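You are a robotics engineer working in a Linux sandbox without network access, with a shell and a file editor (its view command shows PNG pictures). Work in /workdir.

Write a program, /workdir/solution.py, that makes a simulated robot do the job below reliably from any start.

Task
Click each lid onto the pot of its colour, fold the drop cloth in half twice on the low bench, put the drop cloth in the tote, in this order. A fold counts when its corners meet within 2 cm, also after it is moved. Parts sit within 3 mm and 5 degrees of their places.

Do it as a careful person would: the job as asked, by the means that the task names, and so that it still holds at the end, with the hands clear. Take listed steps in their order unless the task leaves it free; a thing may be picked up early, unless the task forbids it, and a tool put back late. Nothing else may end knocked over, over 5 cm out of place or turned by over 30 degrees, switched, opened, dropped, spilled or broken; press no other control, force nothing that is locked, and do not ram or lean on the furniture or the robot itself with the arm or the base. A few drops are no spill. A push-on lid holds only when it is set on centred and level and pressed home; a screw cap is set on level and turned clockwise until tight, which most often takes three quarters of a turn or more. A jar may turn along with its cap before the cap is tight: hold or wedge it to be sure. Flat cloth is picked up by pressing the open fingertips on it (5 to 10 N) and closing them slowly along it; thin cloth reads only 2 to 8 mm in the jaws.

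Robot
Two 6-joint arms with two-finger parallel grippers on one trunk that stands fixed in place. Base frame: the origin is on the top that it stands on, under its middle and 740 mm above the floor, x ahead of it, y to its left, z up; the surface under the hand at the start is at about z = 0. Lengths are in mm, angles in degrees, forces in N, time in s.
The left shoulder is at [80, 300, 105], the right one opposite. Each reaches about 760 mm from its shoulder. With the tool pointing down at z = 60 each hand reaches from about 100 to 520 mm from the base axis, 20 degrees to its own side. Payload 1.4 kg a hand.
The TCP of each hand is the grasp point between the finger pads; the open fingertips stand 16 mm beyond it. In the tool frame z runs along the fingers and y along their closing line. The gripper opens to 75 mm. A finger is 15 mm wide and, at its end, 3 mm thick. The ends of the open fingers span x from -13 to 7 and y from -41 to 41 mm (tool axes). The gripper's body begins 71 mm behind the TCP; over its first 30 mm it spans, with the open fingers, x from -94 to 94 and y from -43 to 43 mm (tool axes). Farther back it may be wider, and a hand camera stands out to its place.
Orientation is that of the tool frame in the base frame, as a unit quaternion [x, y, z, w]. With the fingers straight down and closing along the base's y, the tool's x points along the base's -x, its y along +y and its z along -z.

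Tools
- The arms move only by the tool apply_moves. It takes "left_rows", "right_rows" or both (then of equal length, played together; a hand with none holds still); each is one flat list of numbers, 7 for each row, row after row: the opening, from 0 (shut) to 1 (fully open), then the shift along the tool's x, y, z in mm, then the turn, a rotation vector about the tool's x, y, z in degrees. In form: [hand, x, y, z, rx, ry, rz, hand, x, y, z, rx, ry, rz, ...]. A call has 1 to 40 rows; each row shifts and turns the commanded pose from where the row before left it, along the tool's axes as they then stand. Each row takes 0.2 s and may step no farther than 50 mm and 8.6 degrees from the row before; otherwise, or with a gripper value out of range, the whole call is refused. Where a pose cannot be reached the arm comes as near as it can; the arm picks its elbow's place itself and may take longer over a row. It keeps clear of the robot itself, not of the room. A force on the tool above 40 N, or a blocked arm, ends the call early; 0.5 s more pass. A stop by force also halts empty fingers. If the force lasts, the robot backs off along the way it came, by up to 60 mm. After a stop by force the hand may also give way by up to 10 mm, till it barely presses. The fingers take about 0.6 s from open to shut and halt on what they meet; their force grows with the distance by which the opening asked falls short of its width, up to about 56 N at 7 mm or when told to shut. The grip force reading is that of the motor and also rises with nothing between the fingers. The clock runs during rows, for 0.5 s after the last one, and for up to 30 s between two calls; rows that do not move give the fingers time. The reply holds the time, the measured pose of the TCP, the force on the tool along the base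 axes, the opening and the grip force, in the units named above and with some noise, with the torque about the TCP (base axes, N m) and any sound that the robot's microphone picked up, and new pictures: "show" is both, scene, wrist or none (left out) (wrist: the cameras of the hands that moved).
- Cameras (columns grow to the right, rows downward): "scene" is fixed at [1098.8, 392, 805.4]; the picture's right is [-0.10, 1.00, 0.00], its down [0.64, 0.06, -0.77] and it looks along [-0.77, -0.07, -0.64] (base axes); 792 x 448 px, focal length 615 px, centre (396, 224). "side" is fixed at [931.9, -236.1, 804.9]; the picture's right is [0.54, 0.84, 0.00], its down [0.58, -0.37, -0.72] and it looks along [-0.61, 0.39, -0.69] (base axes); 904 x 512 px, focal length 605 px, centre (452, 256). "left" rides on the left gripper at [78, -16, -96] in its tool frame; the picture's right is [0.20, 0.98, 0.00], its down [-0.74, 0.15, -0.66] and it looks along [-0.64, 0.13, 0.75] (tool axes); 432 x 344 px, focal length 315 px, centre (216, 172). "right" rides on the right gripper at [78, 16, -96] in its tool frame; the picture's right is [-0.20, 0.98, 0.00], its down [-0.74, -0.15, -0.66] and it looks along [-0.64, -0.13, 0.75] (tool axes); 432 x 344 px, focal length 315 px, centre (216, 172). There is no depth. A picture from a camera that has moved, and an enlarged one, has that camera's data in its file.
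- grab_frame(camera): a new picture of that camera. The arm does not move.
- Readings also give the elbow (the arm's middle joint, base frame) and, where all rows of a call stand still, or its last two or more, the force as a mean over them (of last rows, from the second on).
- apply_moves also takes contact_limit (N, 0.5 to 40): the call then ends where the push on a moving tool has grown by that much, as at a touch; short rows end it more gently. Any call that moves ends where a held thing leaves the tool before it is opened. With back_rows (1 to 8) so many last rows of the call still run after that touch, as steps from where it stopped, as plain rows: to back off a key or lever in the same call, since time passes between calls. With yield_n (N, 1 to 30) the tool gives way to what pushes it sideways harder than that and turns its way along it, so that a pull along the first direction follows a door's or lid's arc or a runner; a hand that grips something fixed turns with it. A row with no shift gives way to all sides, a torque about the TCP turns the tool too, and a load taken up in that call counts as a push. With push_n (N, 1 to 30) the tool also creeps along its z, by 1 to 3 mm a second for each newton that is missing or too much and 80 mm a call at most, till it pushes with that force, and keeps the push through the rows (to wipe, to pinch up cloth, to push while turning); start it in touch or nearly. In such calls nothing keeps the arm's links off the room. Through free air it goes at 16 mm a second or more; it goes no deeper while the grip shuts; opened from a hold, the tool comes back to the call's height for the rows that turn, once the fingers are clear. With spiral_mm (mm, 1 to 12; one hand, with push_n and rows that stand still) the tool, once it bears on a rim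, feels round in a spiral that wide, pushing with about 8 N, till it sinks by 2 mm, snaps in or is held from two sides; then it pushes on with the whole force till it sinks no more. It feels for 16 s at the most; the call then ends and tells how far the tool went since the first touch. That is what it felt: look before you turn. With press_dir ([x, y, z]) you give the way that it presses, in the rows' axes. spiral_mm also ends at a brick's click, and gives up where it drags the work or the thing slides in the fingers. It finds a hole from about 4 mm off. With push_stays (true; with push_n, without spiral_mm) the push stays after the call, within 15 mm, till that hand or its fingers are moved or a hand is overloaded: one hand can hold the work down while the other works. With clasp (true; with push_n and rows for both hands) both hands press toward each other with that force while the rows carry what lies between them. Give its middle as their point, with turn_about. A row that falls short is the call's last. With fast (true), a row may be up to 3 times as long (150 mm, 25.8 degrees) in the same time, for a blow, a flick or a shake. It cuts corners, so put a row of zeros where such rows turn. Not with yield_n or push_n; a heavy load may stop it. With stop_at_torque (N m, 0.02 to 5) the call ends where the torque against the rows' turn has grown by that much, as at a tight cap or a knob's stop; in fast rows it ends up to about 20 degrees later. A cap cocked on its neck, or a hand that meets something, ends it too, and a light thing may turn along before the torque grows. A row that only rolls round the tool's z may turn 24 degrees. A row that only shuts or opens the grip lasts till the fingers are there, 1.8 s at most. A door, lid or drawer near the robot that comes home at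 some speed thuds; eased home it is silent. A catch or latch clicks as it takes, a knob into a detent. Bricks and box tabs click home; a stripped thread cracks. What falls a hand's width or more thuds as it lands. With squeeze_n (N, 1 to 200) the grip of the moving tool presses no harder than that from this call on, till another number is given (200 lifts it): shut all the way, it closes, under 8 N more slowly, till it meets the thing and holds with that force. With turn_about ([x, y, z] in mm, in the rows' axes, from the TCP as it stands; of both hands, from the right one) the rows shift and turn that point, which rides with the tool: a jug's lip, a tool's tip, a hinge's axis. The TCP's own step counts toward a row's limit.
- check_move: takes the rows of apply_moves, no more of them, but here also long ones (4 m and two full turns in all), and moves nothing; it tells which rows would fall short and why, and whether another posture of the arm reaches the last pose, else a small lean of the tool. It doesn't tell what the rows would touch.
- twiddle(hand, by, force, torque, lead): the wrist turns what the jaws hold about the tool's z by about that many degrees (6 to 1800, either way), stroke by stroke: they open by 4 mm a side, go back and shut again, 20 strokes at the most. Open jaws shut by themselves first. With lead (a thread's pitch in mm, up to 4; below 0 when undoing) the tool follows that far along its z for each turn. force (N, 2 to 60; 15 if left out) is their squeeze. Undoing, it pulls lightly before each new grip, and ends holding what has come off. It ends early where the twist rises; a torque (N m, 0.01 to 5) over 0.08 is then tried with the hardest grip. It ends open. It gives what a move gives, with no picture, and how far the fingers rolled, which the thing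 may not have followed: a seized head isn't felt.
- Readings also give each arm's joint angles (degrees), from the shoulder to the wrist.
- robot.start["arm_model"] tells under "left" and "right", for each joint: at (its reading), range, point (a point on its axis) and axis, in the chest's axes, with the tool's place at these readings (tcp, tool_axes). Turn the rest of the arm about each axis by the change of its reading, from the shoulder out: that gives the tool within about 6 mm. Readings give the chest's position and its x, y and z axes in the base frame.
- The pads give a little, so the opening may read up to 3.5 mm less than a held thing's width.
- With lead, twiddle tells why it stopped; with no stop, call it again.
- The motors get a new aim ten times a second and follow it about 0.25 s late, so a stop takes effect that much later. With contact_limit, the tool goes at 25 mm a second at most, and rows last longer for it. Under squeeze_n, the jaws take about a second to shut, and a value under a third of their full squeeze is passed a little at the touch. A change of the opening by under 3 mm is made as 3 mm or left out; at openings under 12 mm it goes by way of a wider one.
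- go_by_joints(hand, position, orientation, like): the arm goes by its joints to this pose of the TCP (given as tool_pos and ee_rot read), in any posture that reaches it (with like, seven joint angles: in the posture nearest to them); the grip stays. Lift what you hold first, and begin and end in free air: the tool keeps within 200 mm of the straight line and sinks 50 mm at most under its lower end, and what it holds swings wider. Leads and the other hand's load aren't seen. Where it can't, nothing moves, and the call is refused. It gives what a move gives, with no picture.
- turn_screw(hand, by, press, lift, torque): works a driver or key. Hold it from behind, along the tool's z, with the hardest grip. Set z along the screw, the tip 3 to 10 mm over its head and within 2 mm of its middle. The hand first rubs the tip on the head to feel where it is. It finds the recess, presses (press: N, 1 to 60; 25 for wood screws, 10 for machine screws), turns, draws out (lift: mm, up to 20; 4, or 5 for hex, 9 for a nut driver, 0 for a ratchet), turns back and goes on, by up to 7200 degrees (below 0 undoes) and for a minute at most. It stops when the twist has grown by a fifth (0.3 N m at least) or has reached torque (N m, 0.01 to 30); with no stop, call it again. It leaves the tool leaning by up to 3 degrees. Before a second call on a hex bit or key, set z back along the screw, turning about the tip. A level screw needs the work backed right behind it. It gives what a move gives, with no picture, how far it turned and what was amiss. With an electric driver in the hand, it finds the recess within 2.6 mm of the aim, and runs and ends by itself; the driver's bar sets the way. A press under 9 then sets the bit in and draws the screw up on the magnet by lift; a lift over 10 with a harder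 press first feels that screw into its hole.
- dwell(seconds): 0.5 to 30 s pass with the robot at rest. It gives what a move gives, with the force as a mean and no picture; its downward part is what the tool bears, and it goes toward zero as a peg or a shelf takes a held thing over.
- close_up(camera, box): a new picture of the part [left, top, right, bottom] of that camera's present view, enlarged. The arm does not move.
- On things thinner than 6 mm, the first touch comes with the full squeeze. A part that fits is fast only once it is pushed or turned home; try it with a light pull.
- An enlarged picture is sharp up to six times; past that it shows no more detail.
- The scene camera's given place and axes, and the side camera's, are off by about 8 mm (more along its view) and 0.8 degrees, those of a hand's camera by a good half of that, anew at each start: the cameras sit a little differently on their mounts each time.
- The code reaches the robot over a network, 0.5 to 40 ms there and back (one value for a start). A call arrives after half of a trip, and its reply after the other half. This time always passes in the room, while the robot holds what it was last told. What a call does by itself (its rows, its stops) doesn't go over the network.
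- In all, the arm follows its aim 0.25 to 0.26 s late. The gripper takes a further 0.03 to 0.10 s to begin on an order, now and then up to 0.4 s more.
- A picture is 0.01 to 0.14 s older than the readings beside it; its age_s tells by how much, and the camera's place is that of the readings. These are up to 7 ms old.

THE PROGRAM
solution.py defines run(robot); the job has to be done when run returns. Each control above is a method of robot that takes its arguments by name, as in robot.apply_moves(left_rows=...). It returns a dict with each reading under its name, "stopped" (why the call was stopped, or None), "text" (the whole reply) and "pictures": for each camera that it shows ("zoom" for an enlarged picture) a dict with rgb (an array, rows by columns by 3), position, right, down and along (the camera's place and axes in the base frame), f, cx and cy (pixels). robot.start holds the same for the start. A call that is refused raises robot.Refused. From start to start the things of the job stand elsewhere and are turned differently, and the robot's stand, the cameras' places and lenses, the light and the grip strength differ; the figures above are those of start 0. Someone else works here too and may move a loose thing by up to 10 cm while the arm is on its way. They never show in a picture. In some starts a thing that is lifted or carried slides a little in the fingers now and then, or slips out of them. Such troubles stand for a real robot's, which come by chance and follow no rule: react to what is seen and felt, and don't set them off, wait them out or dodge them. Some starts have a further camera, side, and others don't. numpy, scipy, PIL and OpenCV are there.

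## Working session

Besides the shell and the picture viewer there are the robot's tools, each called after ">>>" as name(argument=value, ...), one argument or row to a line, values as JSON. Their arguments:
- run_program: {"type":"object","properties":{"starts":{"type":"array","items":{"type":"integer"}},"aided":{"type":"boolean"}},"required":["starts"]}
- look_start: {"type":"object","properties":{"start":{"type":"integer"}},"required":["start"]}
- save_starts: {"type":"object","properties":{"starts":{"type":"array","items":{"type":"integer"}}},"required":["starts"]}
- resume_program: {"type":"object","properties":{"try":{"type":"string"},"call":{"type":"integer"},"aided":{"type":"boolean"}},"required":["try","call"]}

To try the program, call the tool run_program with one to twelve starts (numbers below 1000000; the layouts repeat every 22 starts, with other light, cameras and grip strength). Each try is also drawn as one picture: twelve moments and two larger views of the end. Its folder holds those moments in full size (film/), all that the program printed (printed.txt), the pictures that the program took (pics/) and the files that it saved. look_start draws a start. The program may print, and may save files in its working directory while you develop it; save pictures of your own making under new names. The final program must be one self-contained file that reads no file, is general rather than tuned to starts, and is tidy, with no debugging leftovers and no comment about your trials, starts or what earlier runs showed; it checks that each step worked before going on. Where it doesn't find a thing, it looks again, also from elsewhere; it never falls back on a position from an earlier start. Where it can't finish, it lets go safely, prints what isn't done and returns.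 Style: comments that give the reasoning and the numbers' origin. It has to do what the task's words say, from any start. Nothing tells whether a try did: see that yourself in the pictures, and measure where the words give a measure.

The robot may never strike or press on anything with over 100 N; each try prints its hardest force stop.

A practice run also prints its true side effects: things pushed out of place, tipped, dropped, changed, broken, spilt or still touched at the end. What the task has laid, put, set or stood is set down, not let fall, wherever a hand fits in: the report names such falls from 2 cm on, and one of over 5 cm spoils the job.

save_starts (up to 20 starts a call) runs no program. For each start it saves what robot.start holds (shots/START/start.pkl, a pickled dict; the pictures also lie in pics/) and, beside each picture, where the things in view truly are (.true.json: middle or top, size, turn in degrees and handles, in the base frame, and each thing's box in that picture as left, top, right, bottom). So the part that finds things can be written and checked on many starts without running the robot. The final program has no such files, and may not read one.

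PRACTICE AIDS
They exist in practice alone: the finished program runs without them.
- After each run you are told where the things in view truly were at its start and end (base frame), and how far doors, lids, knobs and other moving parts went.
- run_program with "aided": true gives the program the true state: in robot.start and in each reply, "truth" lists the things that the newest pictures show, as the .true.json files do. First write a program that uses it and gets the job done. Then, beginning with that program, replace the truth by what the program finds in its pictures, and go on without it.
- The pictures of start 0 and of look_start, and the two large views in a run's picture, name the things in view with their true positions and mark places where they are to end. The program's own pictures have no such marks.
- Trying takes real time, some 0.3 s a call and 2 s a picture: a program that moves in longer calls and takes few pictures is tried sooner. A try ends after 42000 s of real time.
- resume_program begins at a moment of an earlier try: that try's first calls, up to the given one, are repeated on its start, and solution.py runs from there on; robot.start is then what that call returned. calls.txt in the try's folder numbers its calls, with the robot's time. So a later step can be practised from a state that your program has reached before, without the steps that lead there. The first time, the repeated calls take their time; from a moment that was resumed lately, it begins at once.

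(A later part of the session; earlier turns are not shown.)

```bash
cd /workdir; cat src/f_hands.py src/g_chart.py | cut -c1-170
```

```text
# ----------------------------------------------------------------------------
# Handling cloth: where the fingertips go matters, the hand's attitude less
# ----------------------------------------------------------------------------

def posture(arm, tip, wish, seed, rounds=4):
    """Joint angles near the seed that bring the fingertips there, with the tool's axes as
    near to the wish as the joints' ranges let them be."""
    q = seed.copy()
    low, high = arm.ends(9 * DEG)
    high[2] = 45 * DEG  # bent further, the elbow brings the hand too near the arm's foot
    for _ in range(rounds):
        points, axes, tool = arm.chain(q)
        at = points[6] + tool @ TIP
        excess = np.clip(q, low, high) - q
        # Weights in mm per radian: attitude, joint ends, size of the step.
        slopes = np.vstack([np.cross(axes, at - points[:6]).T, 8 * axes.T,
                            np.diag(40.0 * (excess != 0)), 6 * np.eye(6)])
        misfit = np.r_[tip - at, 8 * to_rotvec(wish @ tool.T), 40 * excess, np.zeros(6)]
        step = np.linalg.lstsq(slopes, misfit, rcond=None)[0]
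        q += step / max(1, np.abs(step).max() / (4 * DEG))
    return q


def through(stops, count):
    """So many points on each leg of the way through these stops."""
    return np.vstack([np.linspace(a, b, count + 1)[1:] for a, b in zip(stops, stops[1:])])


def blend(start, end, shares):
    """Tool axes so far on the way from start to end."""
    return start @ from_rotvec(to_rotvec(start.swapaxes(-1, -2) @ end) * np.clip(shares, 0, 1)[:, None])


def yaw_of(tool):
    """The yaw of tool_axes."""
    return heading(tool[..., 1]) - np.pi / 2


def shortfall(value, wanted, least):
    """A cost that grows as a value falls below what is wanted; endless below the least."""
    return np.where(value < least, np.inf, np.maximum(wanted - value, 0))


class Layer:
    """Cloth that lies anywhere on the bench up to this height."""

    def __init__(self, height):
        self.height = height

    def distance(self, points):
        return points[..., 2] - self.height


class Drape:
    """Cloth that hangs from a hand."""

    def __init__(self, tip):
        self.tip = tip

    def distance(self, points):
        return post_distance(points, self.tip, 45, self.tip[2] - 20)


class Hands(LidFitter):
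    # -- planning -------------------------------------------------------------

    def from_front(self, points):
        """How far these places lie from the bench's front edge, 230 mm beyond the board's middle."""
        return self.board_pose[0][0] + 230 - points[..., 0]

    def from_tote(self, points):
        return box_distance(points, self.tote.place, heading(self.tote.axes[:, 0]), np.r_[Tote.HALF, 999])

    def room(self, points, overhang=0.0):
        """How far these places lie from all that stands on the bench, and from its front edge."""
        # The board is 310 by 170 mm. What stands on it keeps 15 mm from its edge.
        middle, yaw = self.board_pose
        above, points = points[..., 2] > 25, at_height(points, 0)
        gaps = [box_distance(points, middle, yaw, [155, 85, 999]) + 15 * above,
                self.from_tote(points), self.from_front(points) + overhang, points[..., 0] + 60,
                norm(points) - 60]
        gaps += [box_distance(points, at_height(arm.base, 0), 0, [45, 105, 999])
                 for arm in self.arms]
        gaps += [norm(points - at_height(lid.place, 0)) - Lid.RADIUS for lid in self.lids.values()]
        return np.min(gaps, 0)

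    def room_for_fingers(self, places, tools, opening):
        return np.minimum(*(self.room(places + side * (opening / 2 + 4) * tools[..., 1])
                            for side in (-1, 1)))

    @staticmethod
    def bulge(arm, tools, way, opening):
        """How far the hand stands out beyond its fingertips in this direction."""
        spheres = arm.hand_bulk(opening)
        return ((unit(way)[..., None, :] @ tools)[..., 0, :] @ (spheres[:, :3] - TIP).T
                + spheres[:, 3]).max(-1)

    def strain_aloft(self, arm, tips):
        """The cost of holding the fingertips at these places (N, 3) in the air."""
        leans = np.arange(0, 121, 12)
        tools = tool_axes(heading(tips - arm.base)[:, None] + 0 * leans, leans * DEG)
        q = arm.for_tip(tips[:, None], tools)
        cost = shortfall(arm.room_in_joints(q) / DEG, 20, 8) / 2 + leans / 60
        q = q[np.arange(len(q)), cost.argmin(1)]
        return (cost.min(1) + shortfall(self.clearance(arm, q, 0), 45, 15) / 10
                + shortfall(norm((tips - arm.base)[:, :2]), 270, 205) / 20
                + np.where(tips[:, 2] < 95, shortfall(self.from_tote(tips), 60, 25) / 8, 0))

    def strain_at_bench(self, arm, places, yaws, spread=30, both_ways=False, opening=50,
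                        fence=None, alone=False):
        """For each place the cost and the tool axes of the easiest way to touch it, facing
        within so many degrees of its yaw (or, both ways, of the opposite one). A fence is the
        way from there to where the other hand will be."""
        places, yaws = np.atleast_2d(places), np.atleast_1d(yaws)
        single = len(places) == 1
        off, back, lean = grid(np.arange(-spread, spread + 1, 5 if single else 15),
                               np.arange(1 + both_ways), np.arange(-20, 46, 5 if single else 10))
        tools = tool_axes(yaws[:, None] + (off + 180 * back) * DEG, lean * DEG + 0 * yaws[:, None])
        q = np.array([arm.for_tip(places[:, None] + up * UP, tools) for up in (0, 45)])
        cost = shortfall(arm.room_in_joints(q).min(0) / DEG, 14, 4)
        cost += np.abs(lean - 8) / 8 + np.abs(off) / 5 + 4 * back
        cost += shortfall(self.room_for_fingers(places[:, None], tools, opening), 25, 10) / 3
        if fence is not None:
            fence = np.atleast_2d(fence)[:, None]
            cost += shortfall(norm(fence) / 2 - self.bulge(arm, tools, fence, opening), 32, 20) / 2
        rows, best = np.arange(len(places))[:, None], np.argsort(cost)[:, :150 if single else 5]
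        q, cost = q[:, rows, best], cost[rows, best]
        cost += shortfall(self.clearance(arm, q[0], opening, touch=30), 25, 4) / 3
        if single and not alone:
            cost += shortfall(self.gap_between(arm, q).min(0), 35, 8) / 3
        return cost.min(1), tools[rows[:, 0], best[rows[:, 0], cost.argmin(1)]]

    def plan_touch(self, arm, place, yaw, **options):
        cost, tools = self.strain_at_bench(arm, place, yaw, **options)
        if np.isinf(cost[0]):
            raise Trouble(f"the cloth lies out of the {arm.name} hand's reach")
        return tools[0]

    # -- moving ---------------------------------------------------------------

    def tip_path(self, arm, tips, wish=None):
        """A joint path along these fingertip places. The attitude goes over to a new wish,
        and as the hand rises to fingers that point outward, which reach highest."""
        # The wrist cannot hold the hand up right in front of its own foot.
        out = (tips - arm.base) * [1, 1, 0]
        tips = tips + unit(out) * np.maximum(np.minimum(215, 120 + tips[:, 2] / 2) - norm(out), 0)[:, None]
        old, arm.wish = arm.wish, arm.wish if wish is None else wish
        lows = pose_line((UP, old), (UP, arm.wish), len(tips) + 1)[1][1:]
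        # Rolled so, the jaws lie flat in the plane of the hanging cloth.
        roll = -70 * DEG * np.sin(arm.hold.yaw) if arm.hold else 0.0
        highs = tool_axes(heading(tips - arm.base), 70 * DEG + 0 * tips[:, 2]) @ turn(2, roll)
        axes = blend(lows, highs, (tips[:, 2] - 130) / 380)
        path = [arm.q]
        for tip, wanted in zip(tips, blend(arm.pose[1], axes, np.arange(1, len(tips) + 1) / 20)):
            path.append(posture(arm, tip, wanted, path[-1]))
        place, tool = arm.forward(np.array(path[1:]))
        if norm(place + tool @ TIP - tips).max() > 40:
            raise Trouble(f"the {arm.name} arm cannot reach")

    def carry(self, ways, wishes=None, speed=150.0, rest=0, ease=(2, 3)):
        """Moves these arms' fingertips together through their stops."""
        paths = {arm: self.tip_path(arm, through([arm.tip, *stops], max(4, 48 // len(stops))),
                                    (wishes or {}).get(arm)) for arm, stops in ways.items()}
        arm = next(iter(paths))
        note('carry', {a.name: ways[a][-1] for a in ways}, 'gap', self.gap_between(arm, paths[arm], paths.get(self.other(arm))).min(), 'clear', [int(self.clearance(a, pat
        if not self.follow(paths, speed, rest, ease):
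            raise Trouble(f"the cloth was not carried through: {self.stop}")

    def among(self, cloth, move):
        """Makes a free move that also keeps off the cloth."""
        things, self.things = self.things, self.things + cloth
        try:
            return move()
        finally:
            self.things = things

    def look_at(self, arm, target, yaw, cloth, distance=270):
        """A picture of a place from about that far, as steep as can be, facing about this way;
        None if the camera cannot get there."""
        off, lean, far = grid(np.arange(-90, 91, 15), np.arange(-25, 46, 10),
                              np.arange(220, 461, 40))
        tools, mount = tool_axes(yaw + off * DEG, lean * DEG), self.mounts[arm]
        sight = tools @ (mount.ray(mount.size * [0.5, 0.28]) @ mount.tool)
        q = arm.inverse(target - far[:, None] * sight - tools @ mount.mount[0], tools)
        cost = np.abs(off) / 12 + np.abs(far - distance) / 30 + 12 * (1 + sight[:, 2])
        cost += shortfall(arm.room_in_joints(q) / DEG, 12, 4)
        # Pots and tote, 62 mm high, should not stand in the line of sight.
        cost += shortfall(self.room(target + 62 * sight / sight[:, 2:]), 45, -np.inf) / 6

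        def go():
            free = np.flatnonzero(self.is_free(arm, q, 20))
            for k in free[np.argsort(cost[free])][:8]:
                path = self.route(arm, q[k])
                if path is not None and self.follow({arm: path}, 260):
                    return self.hand_shot(arm)
            return None

        return self.among(cloth, go)

    def press_on(self, arm, place, tool, force):
        """From just above: presses the fingertips on the cloth. False if one stands on a thing."""
        self.straight(arm, place + 7 * UP - tool @ TIP, tool, speed=50, rest=1)
        self.settle(arm, place + 6 * UP, 3, 3)
        self.dip(arm, arm.tip[2] - place[2])
        self.bear(arm, -force * UP)
        arm.wish = tool
        note('pressed', arm.tip - place, self.reply[arm.name + '_force'], 'level', np.arcsin(arm.pose[1][2, 1]) / DEG)
        # The joints' friction adds up to 7 N to what the press reads.
        if self.reply[arm.name + "_force"][2] > force + 11:
            self.bear(arm, 0 * UP, 2)
            return False
        return True

    def shut_on_cloth(self, arm, force):
        # Under squeeze_n the jaws shut slowly, and then keep squeezing as the cloth gives.
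        # Rows that stand quite still would each wait for the fingers.
        stir = np.outer(np.arange(8) % 2, np.eye(6)[5]) * 0.3 * DEG
        if not self.send({arm: arm.aim + stir}, {arm: np.zeros(8)}, squeeze_n=50):
            self.bear(arm, -force * UP)
            self.send({arm: [arm.aim] * 2}, squeeze_n=50)
        self.bear(arm, 0 * UP, 2)
        note('shut', arm.tip, arm.opening, arm.squeeze)
        return arm.opening >= 0.6  # empty jaws read 0, a single layer about 1.5 mm

    def draw_finger(self, arm, stroke):
        """Narrows the jaws while the hand moves along, so that one fingertip stays where it is
        and the other makes this stroke. The jaws follow only steps of over 3 mm."""
        shares = np.linspace(0, 1, int(norm(stroke) / 3.5) + 1)[1:]
        shares, (place, tool) = np.r_[shares, 1, 1], arm.pose
        aims = self.aims_for(arm, arm.inverse(place + np.outer(shares, stroke) / 2, tool))
        self.send({arm: aims}, {arm: (arm.opening - shares * norm(stroke)) / JAW})


# ----------------------------------------------------------------------------
# Seeing the cloth on the bench
# ----------------------------------------------------------------------------

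HEM = 9.0  # a dark stitch line runs this far inside each edge


class Corner:
    """A corner of the cloth's outline; inward is the heading of its bisector. So much of each
    edge as blunt tells is missing next to the apex, where the tip is tucked under."""

    def __init__(self, place, inward, blunt=0.0):
        self.place, self.inward, self.blunt = at_height(place, 1.0), inward, blunt
        self.angle = 90 * DEG
        self.straight = 0.0  # the share of the worse edge that lies on a line
        self.hems = np.zeros(2)  # how dark the stitch lines are, right and left

    def edge(self, side):
        """The way along the right (-1) or left (1) edge, and the way out over it."""
        way = self.inward + side * self.angle / 2
        return along(way), along(way + side * np.pi / 2)

    @property
    def square(self):
        return abs(self.angle - 90 * DEG) < 14 * DEG and self.straight > 0.6

    @property
    def hemmed(self):
        """Only a true corner that lies about flat shows the stitch line along both edges."""
        return self.hems.min() > 0.013

    @property
    def flat(self):
        return self.hemmed and 55 < self.angle / DEG < 117 and self.straight > 0.25

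    @property
    def likely(self):
        """Worth a closer look; from afar the stitches are faint."""
        return self.flat or self.square and (self.hems.min() > 0.005 or self.hems.max() > 0.02)

    def __repr__(self):
        return '%s(%s in %.0f angle %.0f straight %.2f hems %s)' % ('Blunt' if self.blunt else 'Corner', self.place[:2], self.inward / DEG, self.angle / DEG, self.straigh


class Chart:
    """A square of the bench as seen from above, drawn from one picture."""

    def __init__(self, shot, centre, half, room, step=1.0, z=1.0):
        self.shot, self.step = shot, step
        count = len(np.arange(-half, half + 1, step))
        self.places = square_round(centre, half, step, z).reshape(count, count, 3)
        # Things up to the pots' and the tote's height may stand in the line of sight.
        way = shot.place - self.places
        self.seen = shot.sees(self.places)
        for up in (0, 30, 62):
            self.seen &= room(self.places + way * up / way[..., 2:]) > 4
        blur = max(0.6, 0.5 * step / shot.mm_per_pixel(centre))
        rgb = cv2.GaussianBlur(shot.rgb.astype(np.float32), (0, 0), blur)
        red, self.light, blue = (np.log(shot.sample(rgb[..., c], self.places) + 6) for c in range(3))
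        # Cloth that faces up is about 0.25 paler than the wood. The weight of red is the one
        # at which the warm sun and its shadows cancel.
        self.pale = blue - 0.75 * red
        self.pale -= self.level_of_wood()
        self.cloth = np.clip((self.pale - 0.05) / 0.12, 0, 1) * self.seen

    def level_of_wood(self):
        """A plane through the commonest low values; sheen and lens shade tilt it."""
        if self.seen.sum() < 200:
            return 0.0
        offsets = (self.places - self.places.mean((0, 1)))[..., :2] / 100
        terms = np.dstack([offsets, np.ones(self.seen.shape)])
        level = np.percentile(self.pale[self.seen], 30)
        for _ in range(5):
            wood = self.seen & (np.abs(self.pale - level) < 0.08)
            a = terms[wood]
            level = terms @ np.linalg.solve(a.T @ a + np.diag([0.03, 0.03, 1e-6]) * (len(a) + 1),
                                            a.T @ self.pale[wood])
        return level

    def at(self, image, points):
        index = (np.asarray(points) - self.places[0, 0]) / self.step
        return map_coordinates(image, [index[..., 0], index[..., 1]], float, order=1)

    def corner_fits(self, places, headings, lengths):
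        """How well right angles at these places, facing these ways, part cloth from wood. An
        edge counts as far as both its sides are in view; 12 mm of it give a fit of 0.7."""
        fits = []
        for way in headings:
            sides = []
            for side in (-1, 1):
                ahead, out = Corner(UP, way).edge(side)
                edge = places[:, None] + lengths[:, None] * ahead
                inner, outer = edge - 3.5 * out, edge + 4 * out
                seen = self.at(self.seen, inner) * self.at(self.seen, outer)
                steps = (self.at(self.cloth, inner) - self.at(self.cloth, outer)) * seen
                beyond = places[:, None] + np.arange(-9, 4, 4)[:, None] * ahead + 4 * out
                sides.append(steps.sum(1) / (seen.sum(1) + 1.2) - 0.3 * self.at(self.cloth, beyond).mean(1))
            fits.append(np.minimum(*sides))
        return np.array(fits)

    def stack(self, expected, reach):
        """The outline's corner where several layers lie on each other, or None."""
        places = square_round(expected.place, reach, max(1.5, reach / 35), 1.0)
        headings = expected.inward + np.arange(-21, 22, 3) * DEG
        fits = self.corner_fits(places, headings, np.arange(7, 56, 4))
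        way, k = np.nonzero(fits > fits.max() - 0.06)
        close = norm(places[k] - places[fits.max(0).argmax()]) < 12
        corner = Corner(places[k[close]].mean(0), headings[way[close]].mean())
        corner.hems = np.array([self.stitches(corner, side) for side in (-1, 1)])
        note('stack', fits.max(), corner, 'expected', expected.place)
        return corner if fits.max() > 0.5 else None

    def top_corner(self, outline):
        """Where a stack's top layer has its corner, or None if that is turned over or far off.
        Of all the dark lines there, its two stitch lines are the innermost."""
        steps = np.arange(0, 95, 0.5)
        right, left = (Corner(UP, outline.inward).edge(side)[0] for side in (-1, 1))
        apart = max(2.0, 2.2 * self.shot.mm_per_pixel(outline.place))
        fits = []
        for ahead, across in ((right, left), (left, right)):
            points = outline.place + steps[:, None, None] * ahead + steps[:, None] * across
            middle, *sides = (self.at(self.light, points + k * apart * across) for k in (0, -1, 1))
            dark = np.clip((np.minimum(*sides) - middle) / 0.03 - 0.3, 0, 1) * self.at(self.seen, points)
            # How well a wavy line runs on from each place, over the next 20 mm or so.
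            fit = np.zeros_like(dark)
            for k in range(len(steps) - 2, -1, -1):
                fit[k] = 0.975 * maximum_filter1d(fit[k + 1], 1 + k % 2 * 2) + 0.025 * dark[k]
            fits.append(fit)
        fit = np.minimum(fits[0], fits[1].T)
        peaks = (fit >= cv2.dilate(fit, np.ones((13, 13)))) & (fit > max(0.45, 0.66 * fit.max()))
        note('top fit', fit.max(), fit[peaks] * 100)
        if not peaks.any():
            return None
        return outline.place + (steps[max(np.argwhere(peaks), key=sum)] - HEM) @ [right, left]

    def best_fits(self, apexes, headings, blunt):
        """The four best corners with their apex in this mask."""
        every = max(1, round((2 + blunt / 20) / self.step))
        places = self.places[::every, ::every][apexes[::every, ::every]]
        fits = self.corner_fits(places, headings, blunt + np.arange(7, 40, 4))
        found = []
        while fits.size and fits.max() > 0.45 and len(found) < 4:
            way, k = np.unravel_index(fits.argmax(), fits.shape)
            found.append(self.refine(Corner(places[k], headings[way], blunt)))
            fits[:, norm(places - places[k]) < 22] = 0
        return found

    def corners(self, near, reach, inward, spread):
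        """The corners within reach of a place that face about this way, the best first."""
        cloth = (self.cloth > 0.5).astype(np.uint8)
        rim = cv2.morphologyEx(cloth, cv2.MORPH_GRADIENT, np.ones((5, 5), np.uint8)) > 0
        outside = np.minimum(cv2.distanceTransform(1 - cloth, cv2.DIST_L2, 3), 99) * self.step
        within = self.seen & (norm((self.places - near)[..., :2]) < reach)
        headings = inward + np.arange(-spread, spread + DEG, 8 * DEG)
        found = self.best_fits(within & rim, headings, 0)
        for corner in self.best_fits(within & (outside > 4) & (outside < 24), headings, 22):
            corner.place += (self.at(outside, corner.place[None]) - 3) * along(corner.inward)
            if corner.flat and corner.square and all(norm(corner.place - other.place) > 25
                                                     for other in found if other.flat):
                found.append(corner)
        return sorted(found, key=lambda c: (c.flat, c.square), reverse=True)

    def refine(self, corner):
        """Lays the corner's two edges on the steepest steps from cloth to wood."""
        lengths = corner.blunt + np.arange(5, 46, 1.5)
        for reach in (6, 3):
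            steps = np.arange(-reach - 2, reach + 2.1, 0.5)
            lines, shares = [], []
            for side in (-1, 1):
                ahead, out = corner.edge(side)
                points = corner.place + lengths[:, None, None] * ahead + steps[:, None] * out
                pale = self.at(self.pale, points)
                drop = pale[:, :-6] - pale[:, 6:]
                found = steps[3:-3][drop.argmax(1)]
                seen = self.at(self.seen, points).min(1) > 0.9
                sharp = seen & (drop.max(1) > 0.06)
                weights, line = sharp.astype(float), np.zeros(2)
                terms = np.c_[np.ones(len(lengths)), lengths / 25]
                for _ in range(4):
                    weighted = terms.T * weights
                    line = np.linalg.solve(weighted @ terms + 0.02 * np.eye(2), weighted @ found)
                    weights = sharp / (1 + (found - terms @ line) ** 2)
                shares.append((weights > 0.35).sum() / max(seen.sum(), 14))
                lines.append((corner.place + line[0] * out, unit(ahead + line[1] / 25 * out)))
            (a, right), (b, left) = lines
            shift = np.linalg.solve(np.c_[right[:2], -left[:2]], (b - a)[:2])[0]
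            corner.place, corner.inward = a + shift * right, heading(right + left)
            corner.angle, corner.straight = np.arccos(right @ left), min(shares)
        corner.hems = np.array([self.stitches(corner, side) for side in (-1, 1)])
        return corner

    def stitches(self, corner, side):
        """How much darker than its two sides the best wavy line just inside an edge is."""
        ahead, out = corner.edge(side)
        points = (corner.place + (0.7 * corner.blunt + np.arange(13, 47, 1.5))[:, None, None] * ahead
                  - (HEM + np.arange(-5, 6.1, 0.5))[:, None] * out)
        apart = max(2.0, 2.2 * self.shot.mm_per_pixel(corner.place)) * out
        middle, *sides = (self.at(self.light, points + k * apart) for k in (0, -1, 1))
        seen = self.at(self.seen, points).min(1) > 0.9
        # Clipped, so that a short, dark crease does not pass for a line.
        sums = np.zeros(points.shape[1])
        for darkness in np.clip(np.minimum(*sides) - middle, -0.02, 0.03)[seen]:
            sums = darkness + maximum_filter1d(sums, 3)
        return sums.max() / max(seen.sum(), 12)

    def disc(self, radius):
        return cv2.getStructuringElement(cv2.MORPH_ELLIPSE, (2 * round(radius / self.step) + 1,) * 2)

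    def silhouette(self):
        """Where crumpled cloth hides the wood, and where that can be told. Its shaded sides
        are not pale, but sharp edges enclose them. The wood's grain runs along y."""
        smooth = cv2.GaussianBlur(self.pale, (0, 0), 1.5 / self.step)
        slope_x, slope_y = np.gradient(smooth, self.step)
        slope = np.hypot(0.5 * slope_x, slope_y)
        sure = cv2.erode(self.seen.astype(np.uint8), self.disc(5)) > 0
        grain = np.median(slope[sure]) if sure.any() else 0
        mask = sure & ((slope > max(0.012, 5 * grain)) | (smooth > 0.13))
        mask = cv2.morphologyEx(mask.astype(np.uint8), cv2.MORPH_CLOSE, self.disc(6))
        mask = cv2.erode(binary_fill_holes(mask).astype(np.uint8), self.disc(2))
        return cv2.morphologyEx(mask, cv2.MORPH_OPEN, self.disc(4)), sure


def cloth_places(charts):
    """The largest patch that most of these charts show as cloth. What stands high above the
    bench falls on other places in each view, and is voted out."""
    masks, sure = np.array([chart.silhouette() for chart in charts]).swapaxes(0, 1)
    cloth = (masks & sure).sum(0) > 0.6 * sure.sum(0)
    labels = cv2.connectedComponents(cv2.dilate(cloth.astype(np.uint8), charts[0].disc(8)))[1]
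    largest = np.bincount(labels[cloth], minlength=1).argmax()
    return charts[0].places[cloth & (labels == largest)]
```

```bash
cd /workdir; cat src/i_fold.py | cut -c1-170
```

```text
# ----------------------------------------------------------------------------
# Folding: the cloth hangs by one edge, its lower half is dragged onto the bench,
# and the hands come back over it to the lower edge.
# ----------------------------------------------------------------------------

HALF_LONG = LENGTH / 2 - 4  # the bend takes up a little
# A hanging edge digs in and rolls under, unless it is dragged for about 100 mm while it barely
# bears on the bench. The hands' way for that: ahead of where the edge comes to lie, and up from
# where it just touches.
DRAG_WAY = ((-85, 8), (115, -52))
# For the second fold the hands lift the far side and so drag the near one toward them, to about
# this far from where the far side lay. There the far hand reaches it.
DRAGGED = 190.0


def fit_edge(charts, frame, width):
    """The frame near this one whose open edge and sides part cloth from wood best, or None."""
    ahead, across, skew = grid(np.arange(-100, 171, 5), np.arange(-70, 71, 5), np.arange(-32, 33, 2) * DEG)
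    frames = Frames(frame(ahead, width / 2 + across), frame.yaw + skew, frame.side)
    frames.origin = frames(0, -width / 2)
    if not charts:
        return None
    # 1 is cloth, -1 wood, 0 unseen.
    evidence = np.clip(sum(2 * chart.cloth - chart.seen for chart in charts), -1, 1)
    pairs = [((7, at), (-7, at)) for at in np.linspace(10, width - 10, 20)]
    pairs += [((at, side + way), (at, side - way)) for at in np.linspace(10, 100, 7)
              for side, way in ((0, 7), (width, -7))]
    fits = sum(np.maximum(np.minimum(charts[0].at(evidence, frames(*inner)),
                                     -charts[0].at(evidence, frames(*outer))), 0) for inner, outer in pairs)
    fits -= np.abs(across) / 60  # with no side in view, the cloth is where it was meant to be
    near = fits > fits.max() - 1
    note('fit', fits.max(), near.sum(), frames.origin[near].mean(0), frames.origin[near].std(0), frames.yaw[near].mean() / DEG)
    if fits.max() < 8:
        return None
    return Frames(frames.origin[near].mean(0), frames.yaw[near].mean(), frame.side)


class Folder(Spreader):
    # A frame's origin is the far hand's corner of an edge; the rest of the cloth lies ahead.

    def inward(self, arm, frame):
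        """The bisector of the edge's corner on this arm's side."""
        return frame.yaw + (1 if arm is self.far else -1) * frame.side * np.pi / 4

    def corner_of(self, arm, frame, width):
        return Corner(frame(0, width * (arm is self.near)), self.inward(arm, frame))

    def frame_of(self, corners):
        """The frame whose edge runs between these two corners, and that edge's length."""
        far, near, side = corners[self.far].place, corners[self.near].place, self.near.side
        return Frames(at_height(far, 0), heading(near - far) - side * np.pi / 2, side), norm(near - far)

    def side_of(self, frame):
        """The frame of the far side of the cloth that is folded once."""
        return Frames(frame(HALF_LONG), frame.yaw + frame.side * np.pi / 2, frame.side)

    def fence(self, arm, frame, span):
        """The way from this hand to the other one on an edge."""
        return frame(0, span if arm is self.far else -span) - frame(0)

    def strain_at_corner(self, arm, frames, width, pinch, **options):
        corner = self.corner_of(arm, frames, width)
        return self.strain_at_bench(arm, pinch.place(corner), corner.inward + pinch.yaw, spread=15,
                                    opening=pinch.opening, alone=True, **options)[0]

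    def strain_at_edge(self, frames):
        return sum(self.strain_at_corner(arm, frames, WIDTH, nip(1, frames.side), both_ways=True,
                                         fence=self.fence(arm, frames, SHORT)) for arm in self.arms)

    def strain_at_end(self, frames):
        """At the end of the second fold the far arm is stretched and its wrist wound up, and the
        near arm is cramped."""
        side = self.side_of(frames)
        far, near = ((side(DRAGGED - 17, across) - arm.base)[..., :2]
                     for arm, across in ((self.far, 17), (self.near, HALF_LONG - 17)))
        roll = np.abs(wrap(heading(far) - frames.yaw + frames.side * np.pi / 4)) / DEG
        return (shortfall(-norm(far), -600, -750) / 8 + shortfall(norm(near), 260, 195) / 8
                + shortfall(-roll, -100, -150) / 4)

    def strain_of_both_folds(self, frames):
        side = self.side_of(frames)
        return self.strain_at_edge(frames) + self.strain_at_end(frames) + sum(
            self.strain_at_corner(arm, side, HALF_LONG, nip(2, -side.side)) for arm in self.arms)

    def plan_fold(self):
        """The frame in which the cloth's lower edge is to lie."""
        def lying(f):
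            # No finger comes to the fold's near end, so that may lie right at the bench's edge.
            rooms = [np.min([self.room(f(ahead, share * WIDTH), 45 * share) for share in np.linspace(0, 1, 4)], 0)
                     for ahead in (DRAG_WAY[0][0], -10, LENGTH / 4, LENGTH / 2)]
            return self.strain_at_end(f) + shortfall(rooms[0], 30, -5) / 5 + sum(
                shortfall(room, 50, 12) / 5 + shortfall(room, 25, 12) for room in rooms[1:])

        def holding(f):
            # If it must be, a hand begins its drag a little late.
            return sum(self.strain_aloft(arm, f(0.54 * LONG, across, 0.45 * LONG))
                       + np.minimum(*(self.strain_aloft(arm, f(DRAG_WAY[0][0] + late, across, LONG - 20)) + late / 2
                                      for late in (0, 30)))
                       for arm, across in ((self.far, 22), (self.near, WIDTH - 22)))

        def folding(f):
            return sum(self.strain_of_both_folds(Frames(f(ahead), f.yaw, f.side))
                       for ahead in (-10, 15)) / 2 - self.strain_at_end(f)

        return cheapest(self.frames(np.arange(-45, 46, 5), 10), lying, holding, folding)

    def carry_edge(self, frame, width, span, stops, sags=(0, 0), **options):
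        """Takes the held edge through these places (ahead, up); each hand lower by its sag."""
        ways = {arm: [frame(ahead, (width + side * span) / 2, up - sag) for ahead, up in stops]
                for arm, side, sag in zip((self.far, self.near), (-1, 1), sags)}
        self.carry(ways, **options)

    def look_back(self, arm, frame, width):
        """The hand turns about its fingertips till its camera sees the lower edge."""
        yaw, lean, swing = grid(np.arange(60, 151, 10), np.arange(-30, 46, 10), np.arange(-45, 46, 10))
        inward = np.sign(self.inward(arm, frame) - frame.yaw)
        tools = tool_axes(frame.yaw + inward * yaw * DEG, lean * DEG, swing * DEG)
        q, mount = arm.for_tip(arm.tip, tools), self.mounts[arm]
        edge = frame(*grid(np.array([-40, 20, 80]), np.linspace(-30, width + 30, 9)))
        seen = (edge - arm.tip) @ tools @ mount.tool.T + mount.tcp + mount.tool @ TIP
        # The shut fingers hide a wedge below their tips.
        across, down = np.moveaxis(mount.pixel(seen) - mount.pixel(mount.tcp + mount.tool @ TIP), -1, 0)
        share = (mount.shows(seen, 8) & (np.abs(across) > 0.6 * down + 15)).mean(1)
        cost = (30 * (1 - share) + yaw / 30 + np.hypot(lean, swing) / 20
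                + shortfall(arm.room_in_joints(q) / DEG, 12, 5)
                + shortfall(self.gap_between(arm, q), 40, 20) / 4)
        best = cost.argmin()
        note('look back', arm.name, cost[best], share[best], yaw[best], lean[best], swing[best])
        if np.isfinite(cost[best]) and share[best] > 0.15:
            _, axes = pose_line(arm.pose, (arm.pose[0], tools[best]))
            path = arm.for_tip(arm.tip, axes)
            self.follow({arm: path if arm.room_in_joints(path).min() > 0 else joint_line(arm.q, q[best])})
            return self.hand_shot(arm)
        return None

    def lay_lower_half(self, frame, width, span, hang, sags, wishes):
        """Gives the frame in which the lower edge has come to lie, if it shows."""
        (back, high), (ahead, low) = DRAG_WAY
        self.carry_edge(frame, width, span, [(back, hang + 30)], sags, wishes=wishes, speed=180,
                        rest=2, ease=GENTLY)
        see(self, 'hang')
        self.carry_edge(frame, width, span, [(back + 3, hang + high), (ahead, hang + low),
                                             (0.55 * hang, 0.5 * hang)], sags, speed=130)
        shots = [self.look_back(arm, frame, width) for arm in (self.far, self.near)]
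        charts = [self.chart(shot, frame(50, width / 2), width / 2 + 130, 2.5) for shot in shots if shot]
        see(self, 'half')
        return fit_edge(charts, frame, width)

    def left_behind(self, arm, corner):
        """Raises a pinch, inward so that it draws at nothing, and looks whether a lower layer
        still lies there."""
        inward = along(corner.inward)
        self.carry({arm: [arm.tip + 30 * UP + 45 * inward]}, speed=80)
        chart = self.chart(self.hand_shot(arm), corner.place, 70, 1.0)
        offsets, eye = chart.places - corner.place, chart.shot.place
        wedge = offsets @ inward > np.abs(offsets @ np.cross(UP, inward)) - 8
        # The held tips stick out of the jaws by up to 25 mm. Lines of sight beyond that are clear.
        passing = chart.places + (eye - chart.places) * arm.tip[2] / eye[2]
        wedge &= (passing - arm.tip) @ inward < -28
        note('behind', chart.cloth[wedge].sum(), 'of', chart.seen[wedge].sum())
        return chart.cloth[wedge].sum() > 100

    def take_stack(self, arm, corner, pinch, layered=False, **options):
        """Pinches all the layers at a corner that lies about there. Gives the corner as seen."""
        for _ in range(5):
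            tool, chart = self.approach(arm, corner, pinch, **options)
            seen = chart.stack(corner, 40)
            if not seen:
                self.set_jaws({arm: JAW})
                shot = self.look_at(arm, corner.place, corner.inward, self.drapes(50))
                corner = shot and self.chart(shot, corner.place, 170).stack(corner, 105) or corner
            elif norm(seen.place - corner.place) > 25:
                corner = seen
            elif self.close_on(arm, seen, pinch, tool):
                if not (layered and self.left_behind(arm, seen)):
                    return seen
                self.set_down_on({arm: seen})
                corner = seen
        raise Trouble("a corner of the cloth is not to be had")

    def find_lower_corners(self, frame, width, span):
        """The hands creep back toward the lower edge till their cameras have its corners."""
        found = {}
        for ahead, up in ((60, 50), (35, 30), (15, 25)):
            self.carry_edge(frame, width, span, [(ahead, up)], speed=80)
            for arm in self.arms:
                expected = self.corner_of(arm, frame, width)
                corner = self.chart(self.hand_shot(arm), expected.place, 90, 0.75).stack(expected, 45)
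                note('lower', arm.name, expected.place, corner)
                if corner and corner.hemmed:
                    found[arm] = corner
            if len(found) == 2:
                break
        return found

    def span_of(self, width):
        """The hands' distance when they hold an edge of this width."""
        return width - sum(arm.hold.inset[0] for arm in self.arms)

    def double_over(self, frame, width, strain, both_ways=False):
        """Brings the held edge over the lower one. Gives that one's corners, if they lie flat
        and where the strain of what follows is low."""
        arms, span, hang = (self.far, self.near), self.span_of(width), LONG - 11
        wishes = {arm: self.plan_touch(arm, frame(25, (width + side * span) / 2),
                                       self.inward(arm, frame) + arm.hold.yaw, alone=True, both_ways=both_ways,
                                       fence=self.fence(arm, frame, span))
                  for arm, side in zip(arms, (-1, 1))}
        aimed, lower, least = frame, {}, strain(frame)[0]
        sags = np.zeros(2)  # how much lower each hand must go
        for attempt in range(7):
            if self.near.tip[2] < 300:
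                self.carry_edge(aimed, width, span - 15, [(60, 120), (130, 0.75 * hang), (20, hang + 30)],
                                wishes=wishes, speed=180)
            laid = self.lay_lower_half(aimed, width, span, hang, sags, wishes)
            if not laid:
                continue
            if max(norm(laid(0, at) - frame(0, at)) for at in (0, width)) < 50 + 10 * attempt:
                # Held cloth hangs straight down, so the hands must stay lower than they are
                # ahead, or the bend rolls too far.
                self.carry_edge(laid, width, span, [(0.5 * hang, 0.45 * hang), (0.3 * hang, 0.26 * hang)],
                                speed=130)
                lower = self.find_lower_corners(laid, width, span)
                if len(lower) == 2:
                    laid = self.frame_of(lower)[0]
                    note('strain', strain(laid)[0], 'planned', least)
                    if strain(laid)[0] < least + 10 * (1 + attempt):
                        return lower
            # A side that hangs short touches late, and so lands too far ahead.
            ahead, across = np.transpose([frame.measure(laid(0, at)) - [0, at] for at in (0, width)])
            note('laid', ahead, across, 'sags', sags)
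            # It lands 2 mm farther back for each mm of sag, and a tilt swings it sideways.
            change = np.clip(sags + 0.45 * ahead, -45, 85) - sags
            sags = sags + change
            aimed = Frames(aimed(0, -across.mean() - 1.5 * (change[0] - change[1])), frame.yaw, frame.side)
        # A hold that is twisted after all folds its side of the cloth over.
        for arm in arms:
            arm.hold.fit &= arm in lower
        return None

    def change_ends(self, lower):
        """The hands put their worn holds down and nip the lower corners. Gives their distance."""
        frame, width = self.frame_of(lower)
        self.carry_edge(frame, width, self.span_of(width), [(130, 80), (145, 30)], speed=130)
        self.let_go(self.arms, 45)
        see(self, 'put')
        self.pat(lower)
        taken = {arm: self.take_stack(arm, lower[arm], nip(1, frame.side), spread=15, both_ways=True,
                                      fence=self.fence(arm, frame, width - 20))
                 for arm in (self.far, self.near)}
        for arm in self.arms:
            arm.hold.neat = arm.hold.fit = True
        see(self, 'nipped')
        return self.frame_of(taken)[1]

    def set_down_on(self, lower):
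        """Lets the held corners go onto these, which the last of the way may draw along."""
        def tips(up):
            return {arm: c.place + turn(2, c.inward) @ arm.hold.inset + up * UP for arm, c in lower.items()}

        self.carry({arm: [tip] for arm, tip in tips(18).items()}, speed=50, rest=1)
        for arm, corner in lower.items():
            lower[arm] = self.chart(self.hand_shot(arm), corner.place, 80, 0.75).stack(corner, 22) or corner
            see(self, 'near', arm, lower[arm], False)
        self.carry({arm: [tip] for arm, tip in tips(9).items()}, speed=50, rest=1)
        for arm, tip in tips(7).items():
            self.settle(arm, tip, 2, 3)
            note('placed', arm.name, arm.tip - tip, 'yaw off', wrap(yaw_of(arm.pose[1]) - lower[arm].inward - arm.hold.yaw) / DEG, 'inset', arm.hold.inset, 'lower', lower
            see(self, 'placed', arm, lower[arm])
        see(self, 'placed')
        self.let_go(list(lower), 45)

    def pat(self, corners):
        """A pinch leaves its corner curled up. The hands stroke it outward and down."""
        def move(speed, *stops):
            self.carry({arm: [c.place + inset * along(c.inward) + up * UP for inset, up in stops]
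                        for arm, c in corners.items()}, speed=speed, rest=1)

        self.set_jaws({arm: 14 for arm in corners}, 2)
        move(90, (46, 40), (44, 19))
        move(40, (20, 10), (14, 3))
        for arm in corners:
            self.bear(arm, -6 * UP)
            note('pat', arm.name, (arm.tip - corners[arm].place) @ turn(2, corners[arm].inward), self.reply[arm.name + '_force'])
            self.bear(arm, 0 * UP, 2)
        move(90, (12, 20), (12, 45))
        self.set_jaws({arm: 45 for arm in corners})

    def fold_once(self):
        """Gives the two pairs of open corners."""
        frame = self.plan_fold()
        for _ in range(3):
            self.take_short_edge()
            save(self, 'short')
            lower = self.double_over(frame, WIDTH, self.strain_at_edge, both_ways=True)
            if lower:
                width = self.change_ends(lower)
                save(self, 'nipped', width=width, frame=frame)
                lower = self.double_over(frame, width, self.strain_of_both_folds)
            if lower:
                break
        else:
            raise Trouble("the cloth's lower edge does not lie flat")
        self.set_down_on(lower)
        see(self, 'folded')
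        self.pat(lower)
        see(self, 'patted')
        for arm in self.arms:
            keep(self, self.hand_shot(arm), 'patted')
        self.carry({arm: [at_height(arm.tip, 110)] for arm in self.arms})
        save(self, 'once', lower=lower)
        return lower

    # -- the second fold ------------------------------------------------------

    def upright(self, arm, tip, yaw, last, beside=None, fence=None):
        """The posture for the fingertips at this place and about this yaw that tilts the hand
        least, and keeps off the other arm's posture or behind a fence."""
        off, tilt, way = grid(np.arange(-45, 46, 15), np.arange(0, 61, 6), np.arange(0, 360, 20))
        tools = (from_rotvec(np.cross(along(way * DEG), UP) * tilt[:, None] * DEG)
                 @ tool_axes(yaw + off * DEG))
        # Out of reach, the hand stays short of the place.
        for short in (0, 15, 30, 45, 60):
            q = arm.for_tip(tip - short * unit(at_height(tip - arm.base, 0)), tools)
            cost = (np.abs(off) / 5 + tilt / 8 + shortfall(arm.room_in_joints(q) / DEG, 14, 5) / 2
                    + np.nan_to_num(norm(q - last)) / (30 * DEG))
            if fence is not None:
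                cost += shortfall(norm(fence) - self.bulge(arm, tools, fence, 10), 90, 40) / 8
            good = np.isfinite(cost)
            q, cost = q[good], cost[good]
            if good.any():
                cost += shortfall(self.clearance(arm, q, 30, touch=30), 20, 5) / 3
                if beside is not None:
                    cost += shortfall(self.gap_between(arm, q, beside), 35, 5) / 3
            if np.isfinite(cost).any():
                return q[cost.argmin()]
        raise Trouble(f"the {arm.name} hand finds no room over the cloth")

    def turn_over(self, side, stops, speed=100):
        """Takes the held side through its stops: the far and the near hand's places, and how much
        of the turn is done. A nip stays untwisted if its hand makes a quarter turn on the way."""
        far, near = self.far, self.near
        postures = {arm: [arm.q] for arm in (far, near)}
        for far_tip, near_tip, turned in stops:
            yaws = {arm: self.inward(arm, side) + 2 * turned * (side.yaw - self.inward(arm, side))
                    - side.side * np.pi / 2 for arm in postures}
            postures[far].append(self.upright(far, far_tip, yaws[far], postures[far][-1],
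                                              fence=near_tip - far_tip))
            postures[near].append(self.upright(near, near_tip, yaws[near], postures[near][-1],
                                               beside=postures[far][-1]))
        paths = {arm: through(postures[arm], 10) for arm in postures}
        note('turn', stops[-1], 'gap', self.gap_between(far, paths[far], paths[near]).min(), [np.arccos(-a.forward(paths[a][9::10])[1][:, 2, 2]) / DEG for a in paths])
        if not self.follow(paths, speed, rest=1):
            raise Trouble(f"the cloth was not carried through: {self.stop}")

    def turn_side(self, side, width, stops):
        """The same for stops ahead of the side, up and turned, with a little slack."""
        self.turn_over(side, [(side(ahead, 23, up), side(ahead, width - 23, up), turned)
                              for ahead, up, turned in stops])

    def take_side(self, side):
        """Nips the far side's two corners: the open ones first, since the other pinch draws at
        the cloth and could part them."""
        far, near, pinch = self.far, self.near, nip(2, -side.side)
        self.among(self.drapes(50), lambda: self.park(side(0, HALF_LONG)[None], [far]))
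        corners = {arm: self.corner_of(arm, side, HALF_LONG) for arm in self.arms}
        corners[near] = self.take_stack(near, corners[near], pinch, layered=True, spread=15)
        place = pinch.place(corners[far])
        tool = self.plan_touch(far, place, corners[far].inward + pinch.yaw, spread=15,
                               opening=pinch.opening, alone=True)
        aside = self.upright(near, near.tip, yaw_of(near.pose[1]), near.q,
                             beside=far.for_tip(place + 20 * UP, tool))
        self.follow({near: joint_line(near.q, aside)}, 80)
        corners[far] = self.take_stack(far, corners[far], pinch, spread=15)
        return corners

    def find_stacks(self, side, width):
        """The hands creep on till their cameras have the lower side's corners."""
        edge, found = Frames(side(DRAGGED), side.yaw + np.pi, -side.side), {}
        for back, up, turned in ((100, 62, 0.85), (70, 38, 1), (50, 28, 1)):
            self.turn_side(Frames(edge.origin, side.yaw, side.side), width, [(-back, up, turned)])
            for arm in self.arms:
                expected = self.corner_of(arm, edge, width)
                seen = self.chart(self.hand_shot(arm), expected.place, 110, 1.0).stack(expected, 45)
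                if seen:
                    found[arm] = seen
            if found:
                edge.origin = edge.origin + np.mean([
                    corner.place - self.corner_of(arm, edge, width).place for arm, corner in found.items()], 0)
            see(self, 'creep')
        return {arm: found.get(arm) or self.corner_of(arm, edge, width) for arm in self.arms}

    def fold_again(self, lower):
        far, near = self.far, self.near
        frame, length = self.frame_of(lower)
        corners = self.take_side(self.side_of(frame))
        side, width = self.frame_of(corners)
        see(self, 'side %d' % width)
        self.turn_side(side, width, [(35, 45, 0), (0, 110, 0.1), (-30, length - 160, 0.25)])
        see(self, 'dragged')
        self.turn_side(side, width, [(DRAGGED - 150, 115, 0.55)])
        return self.end_fold(side, width)

    def end_fold(self, side, width):
        far, near = self.far, self.near
        lower = self.find_stacks(side, width)
        tips = {arm: c.place + arm.hold.inset[0] * along(c.inward) + 11 * UP for arm, c in lower.items()}
        # The open corners matter most, so the far hand gives way if the side is too short. It
        # also stays 10 mm back: a top half that overhangs would keep the fingers off the lower.
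        apart = tips[far] - 10 * along(side.yaw) - tips[near]
        tips[far] = tips[near] + unit(apart) * min(norm(apart), width - 30)
        self.turn_over(side, [(tips[far] + 3 * UP, tips[near] + 3 * UP, 1)], 50)
        for arm, tip in tips.items():
            self.settle(arm, tip, 2, 3)
            note('placed', arm.name, arm.tip - tip, 'yaw off', wrap(yaw_of(arm.pose[1]) - lower[arm].inward) / DEG, 'level', np.arcsin(arm.pose[1][2, 1]) / DEG)
        see(self, 'placed')
        self.lift_off(self.arms)
        for arm in self.arms:
            keep(self, self.hand_shot(arm), 'folded')
        see(self, 'folded')
        self.pat({near: lower[near]})
        see(self, 'patted')
        keep(self, self.hand_shot(near), 'patted')
        save(self, 'twice', lower=lower)
        return lower

    def lift_off(self, arms):
        """Opens the jaws just enough for the cloth to drop out, and draws the hands straight up."""
        self.set_jaws({arm: 20 for arm in arms}, 2)
        for arm in arms:
            arm.hold = None
            arm.wish = arm.pose[1]
        self.carry({arm: [arm.tip + 45 * UP] for arm in arms}, speed=80)
        self.set_jaws({arm: 45 for arm in arms})
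```

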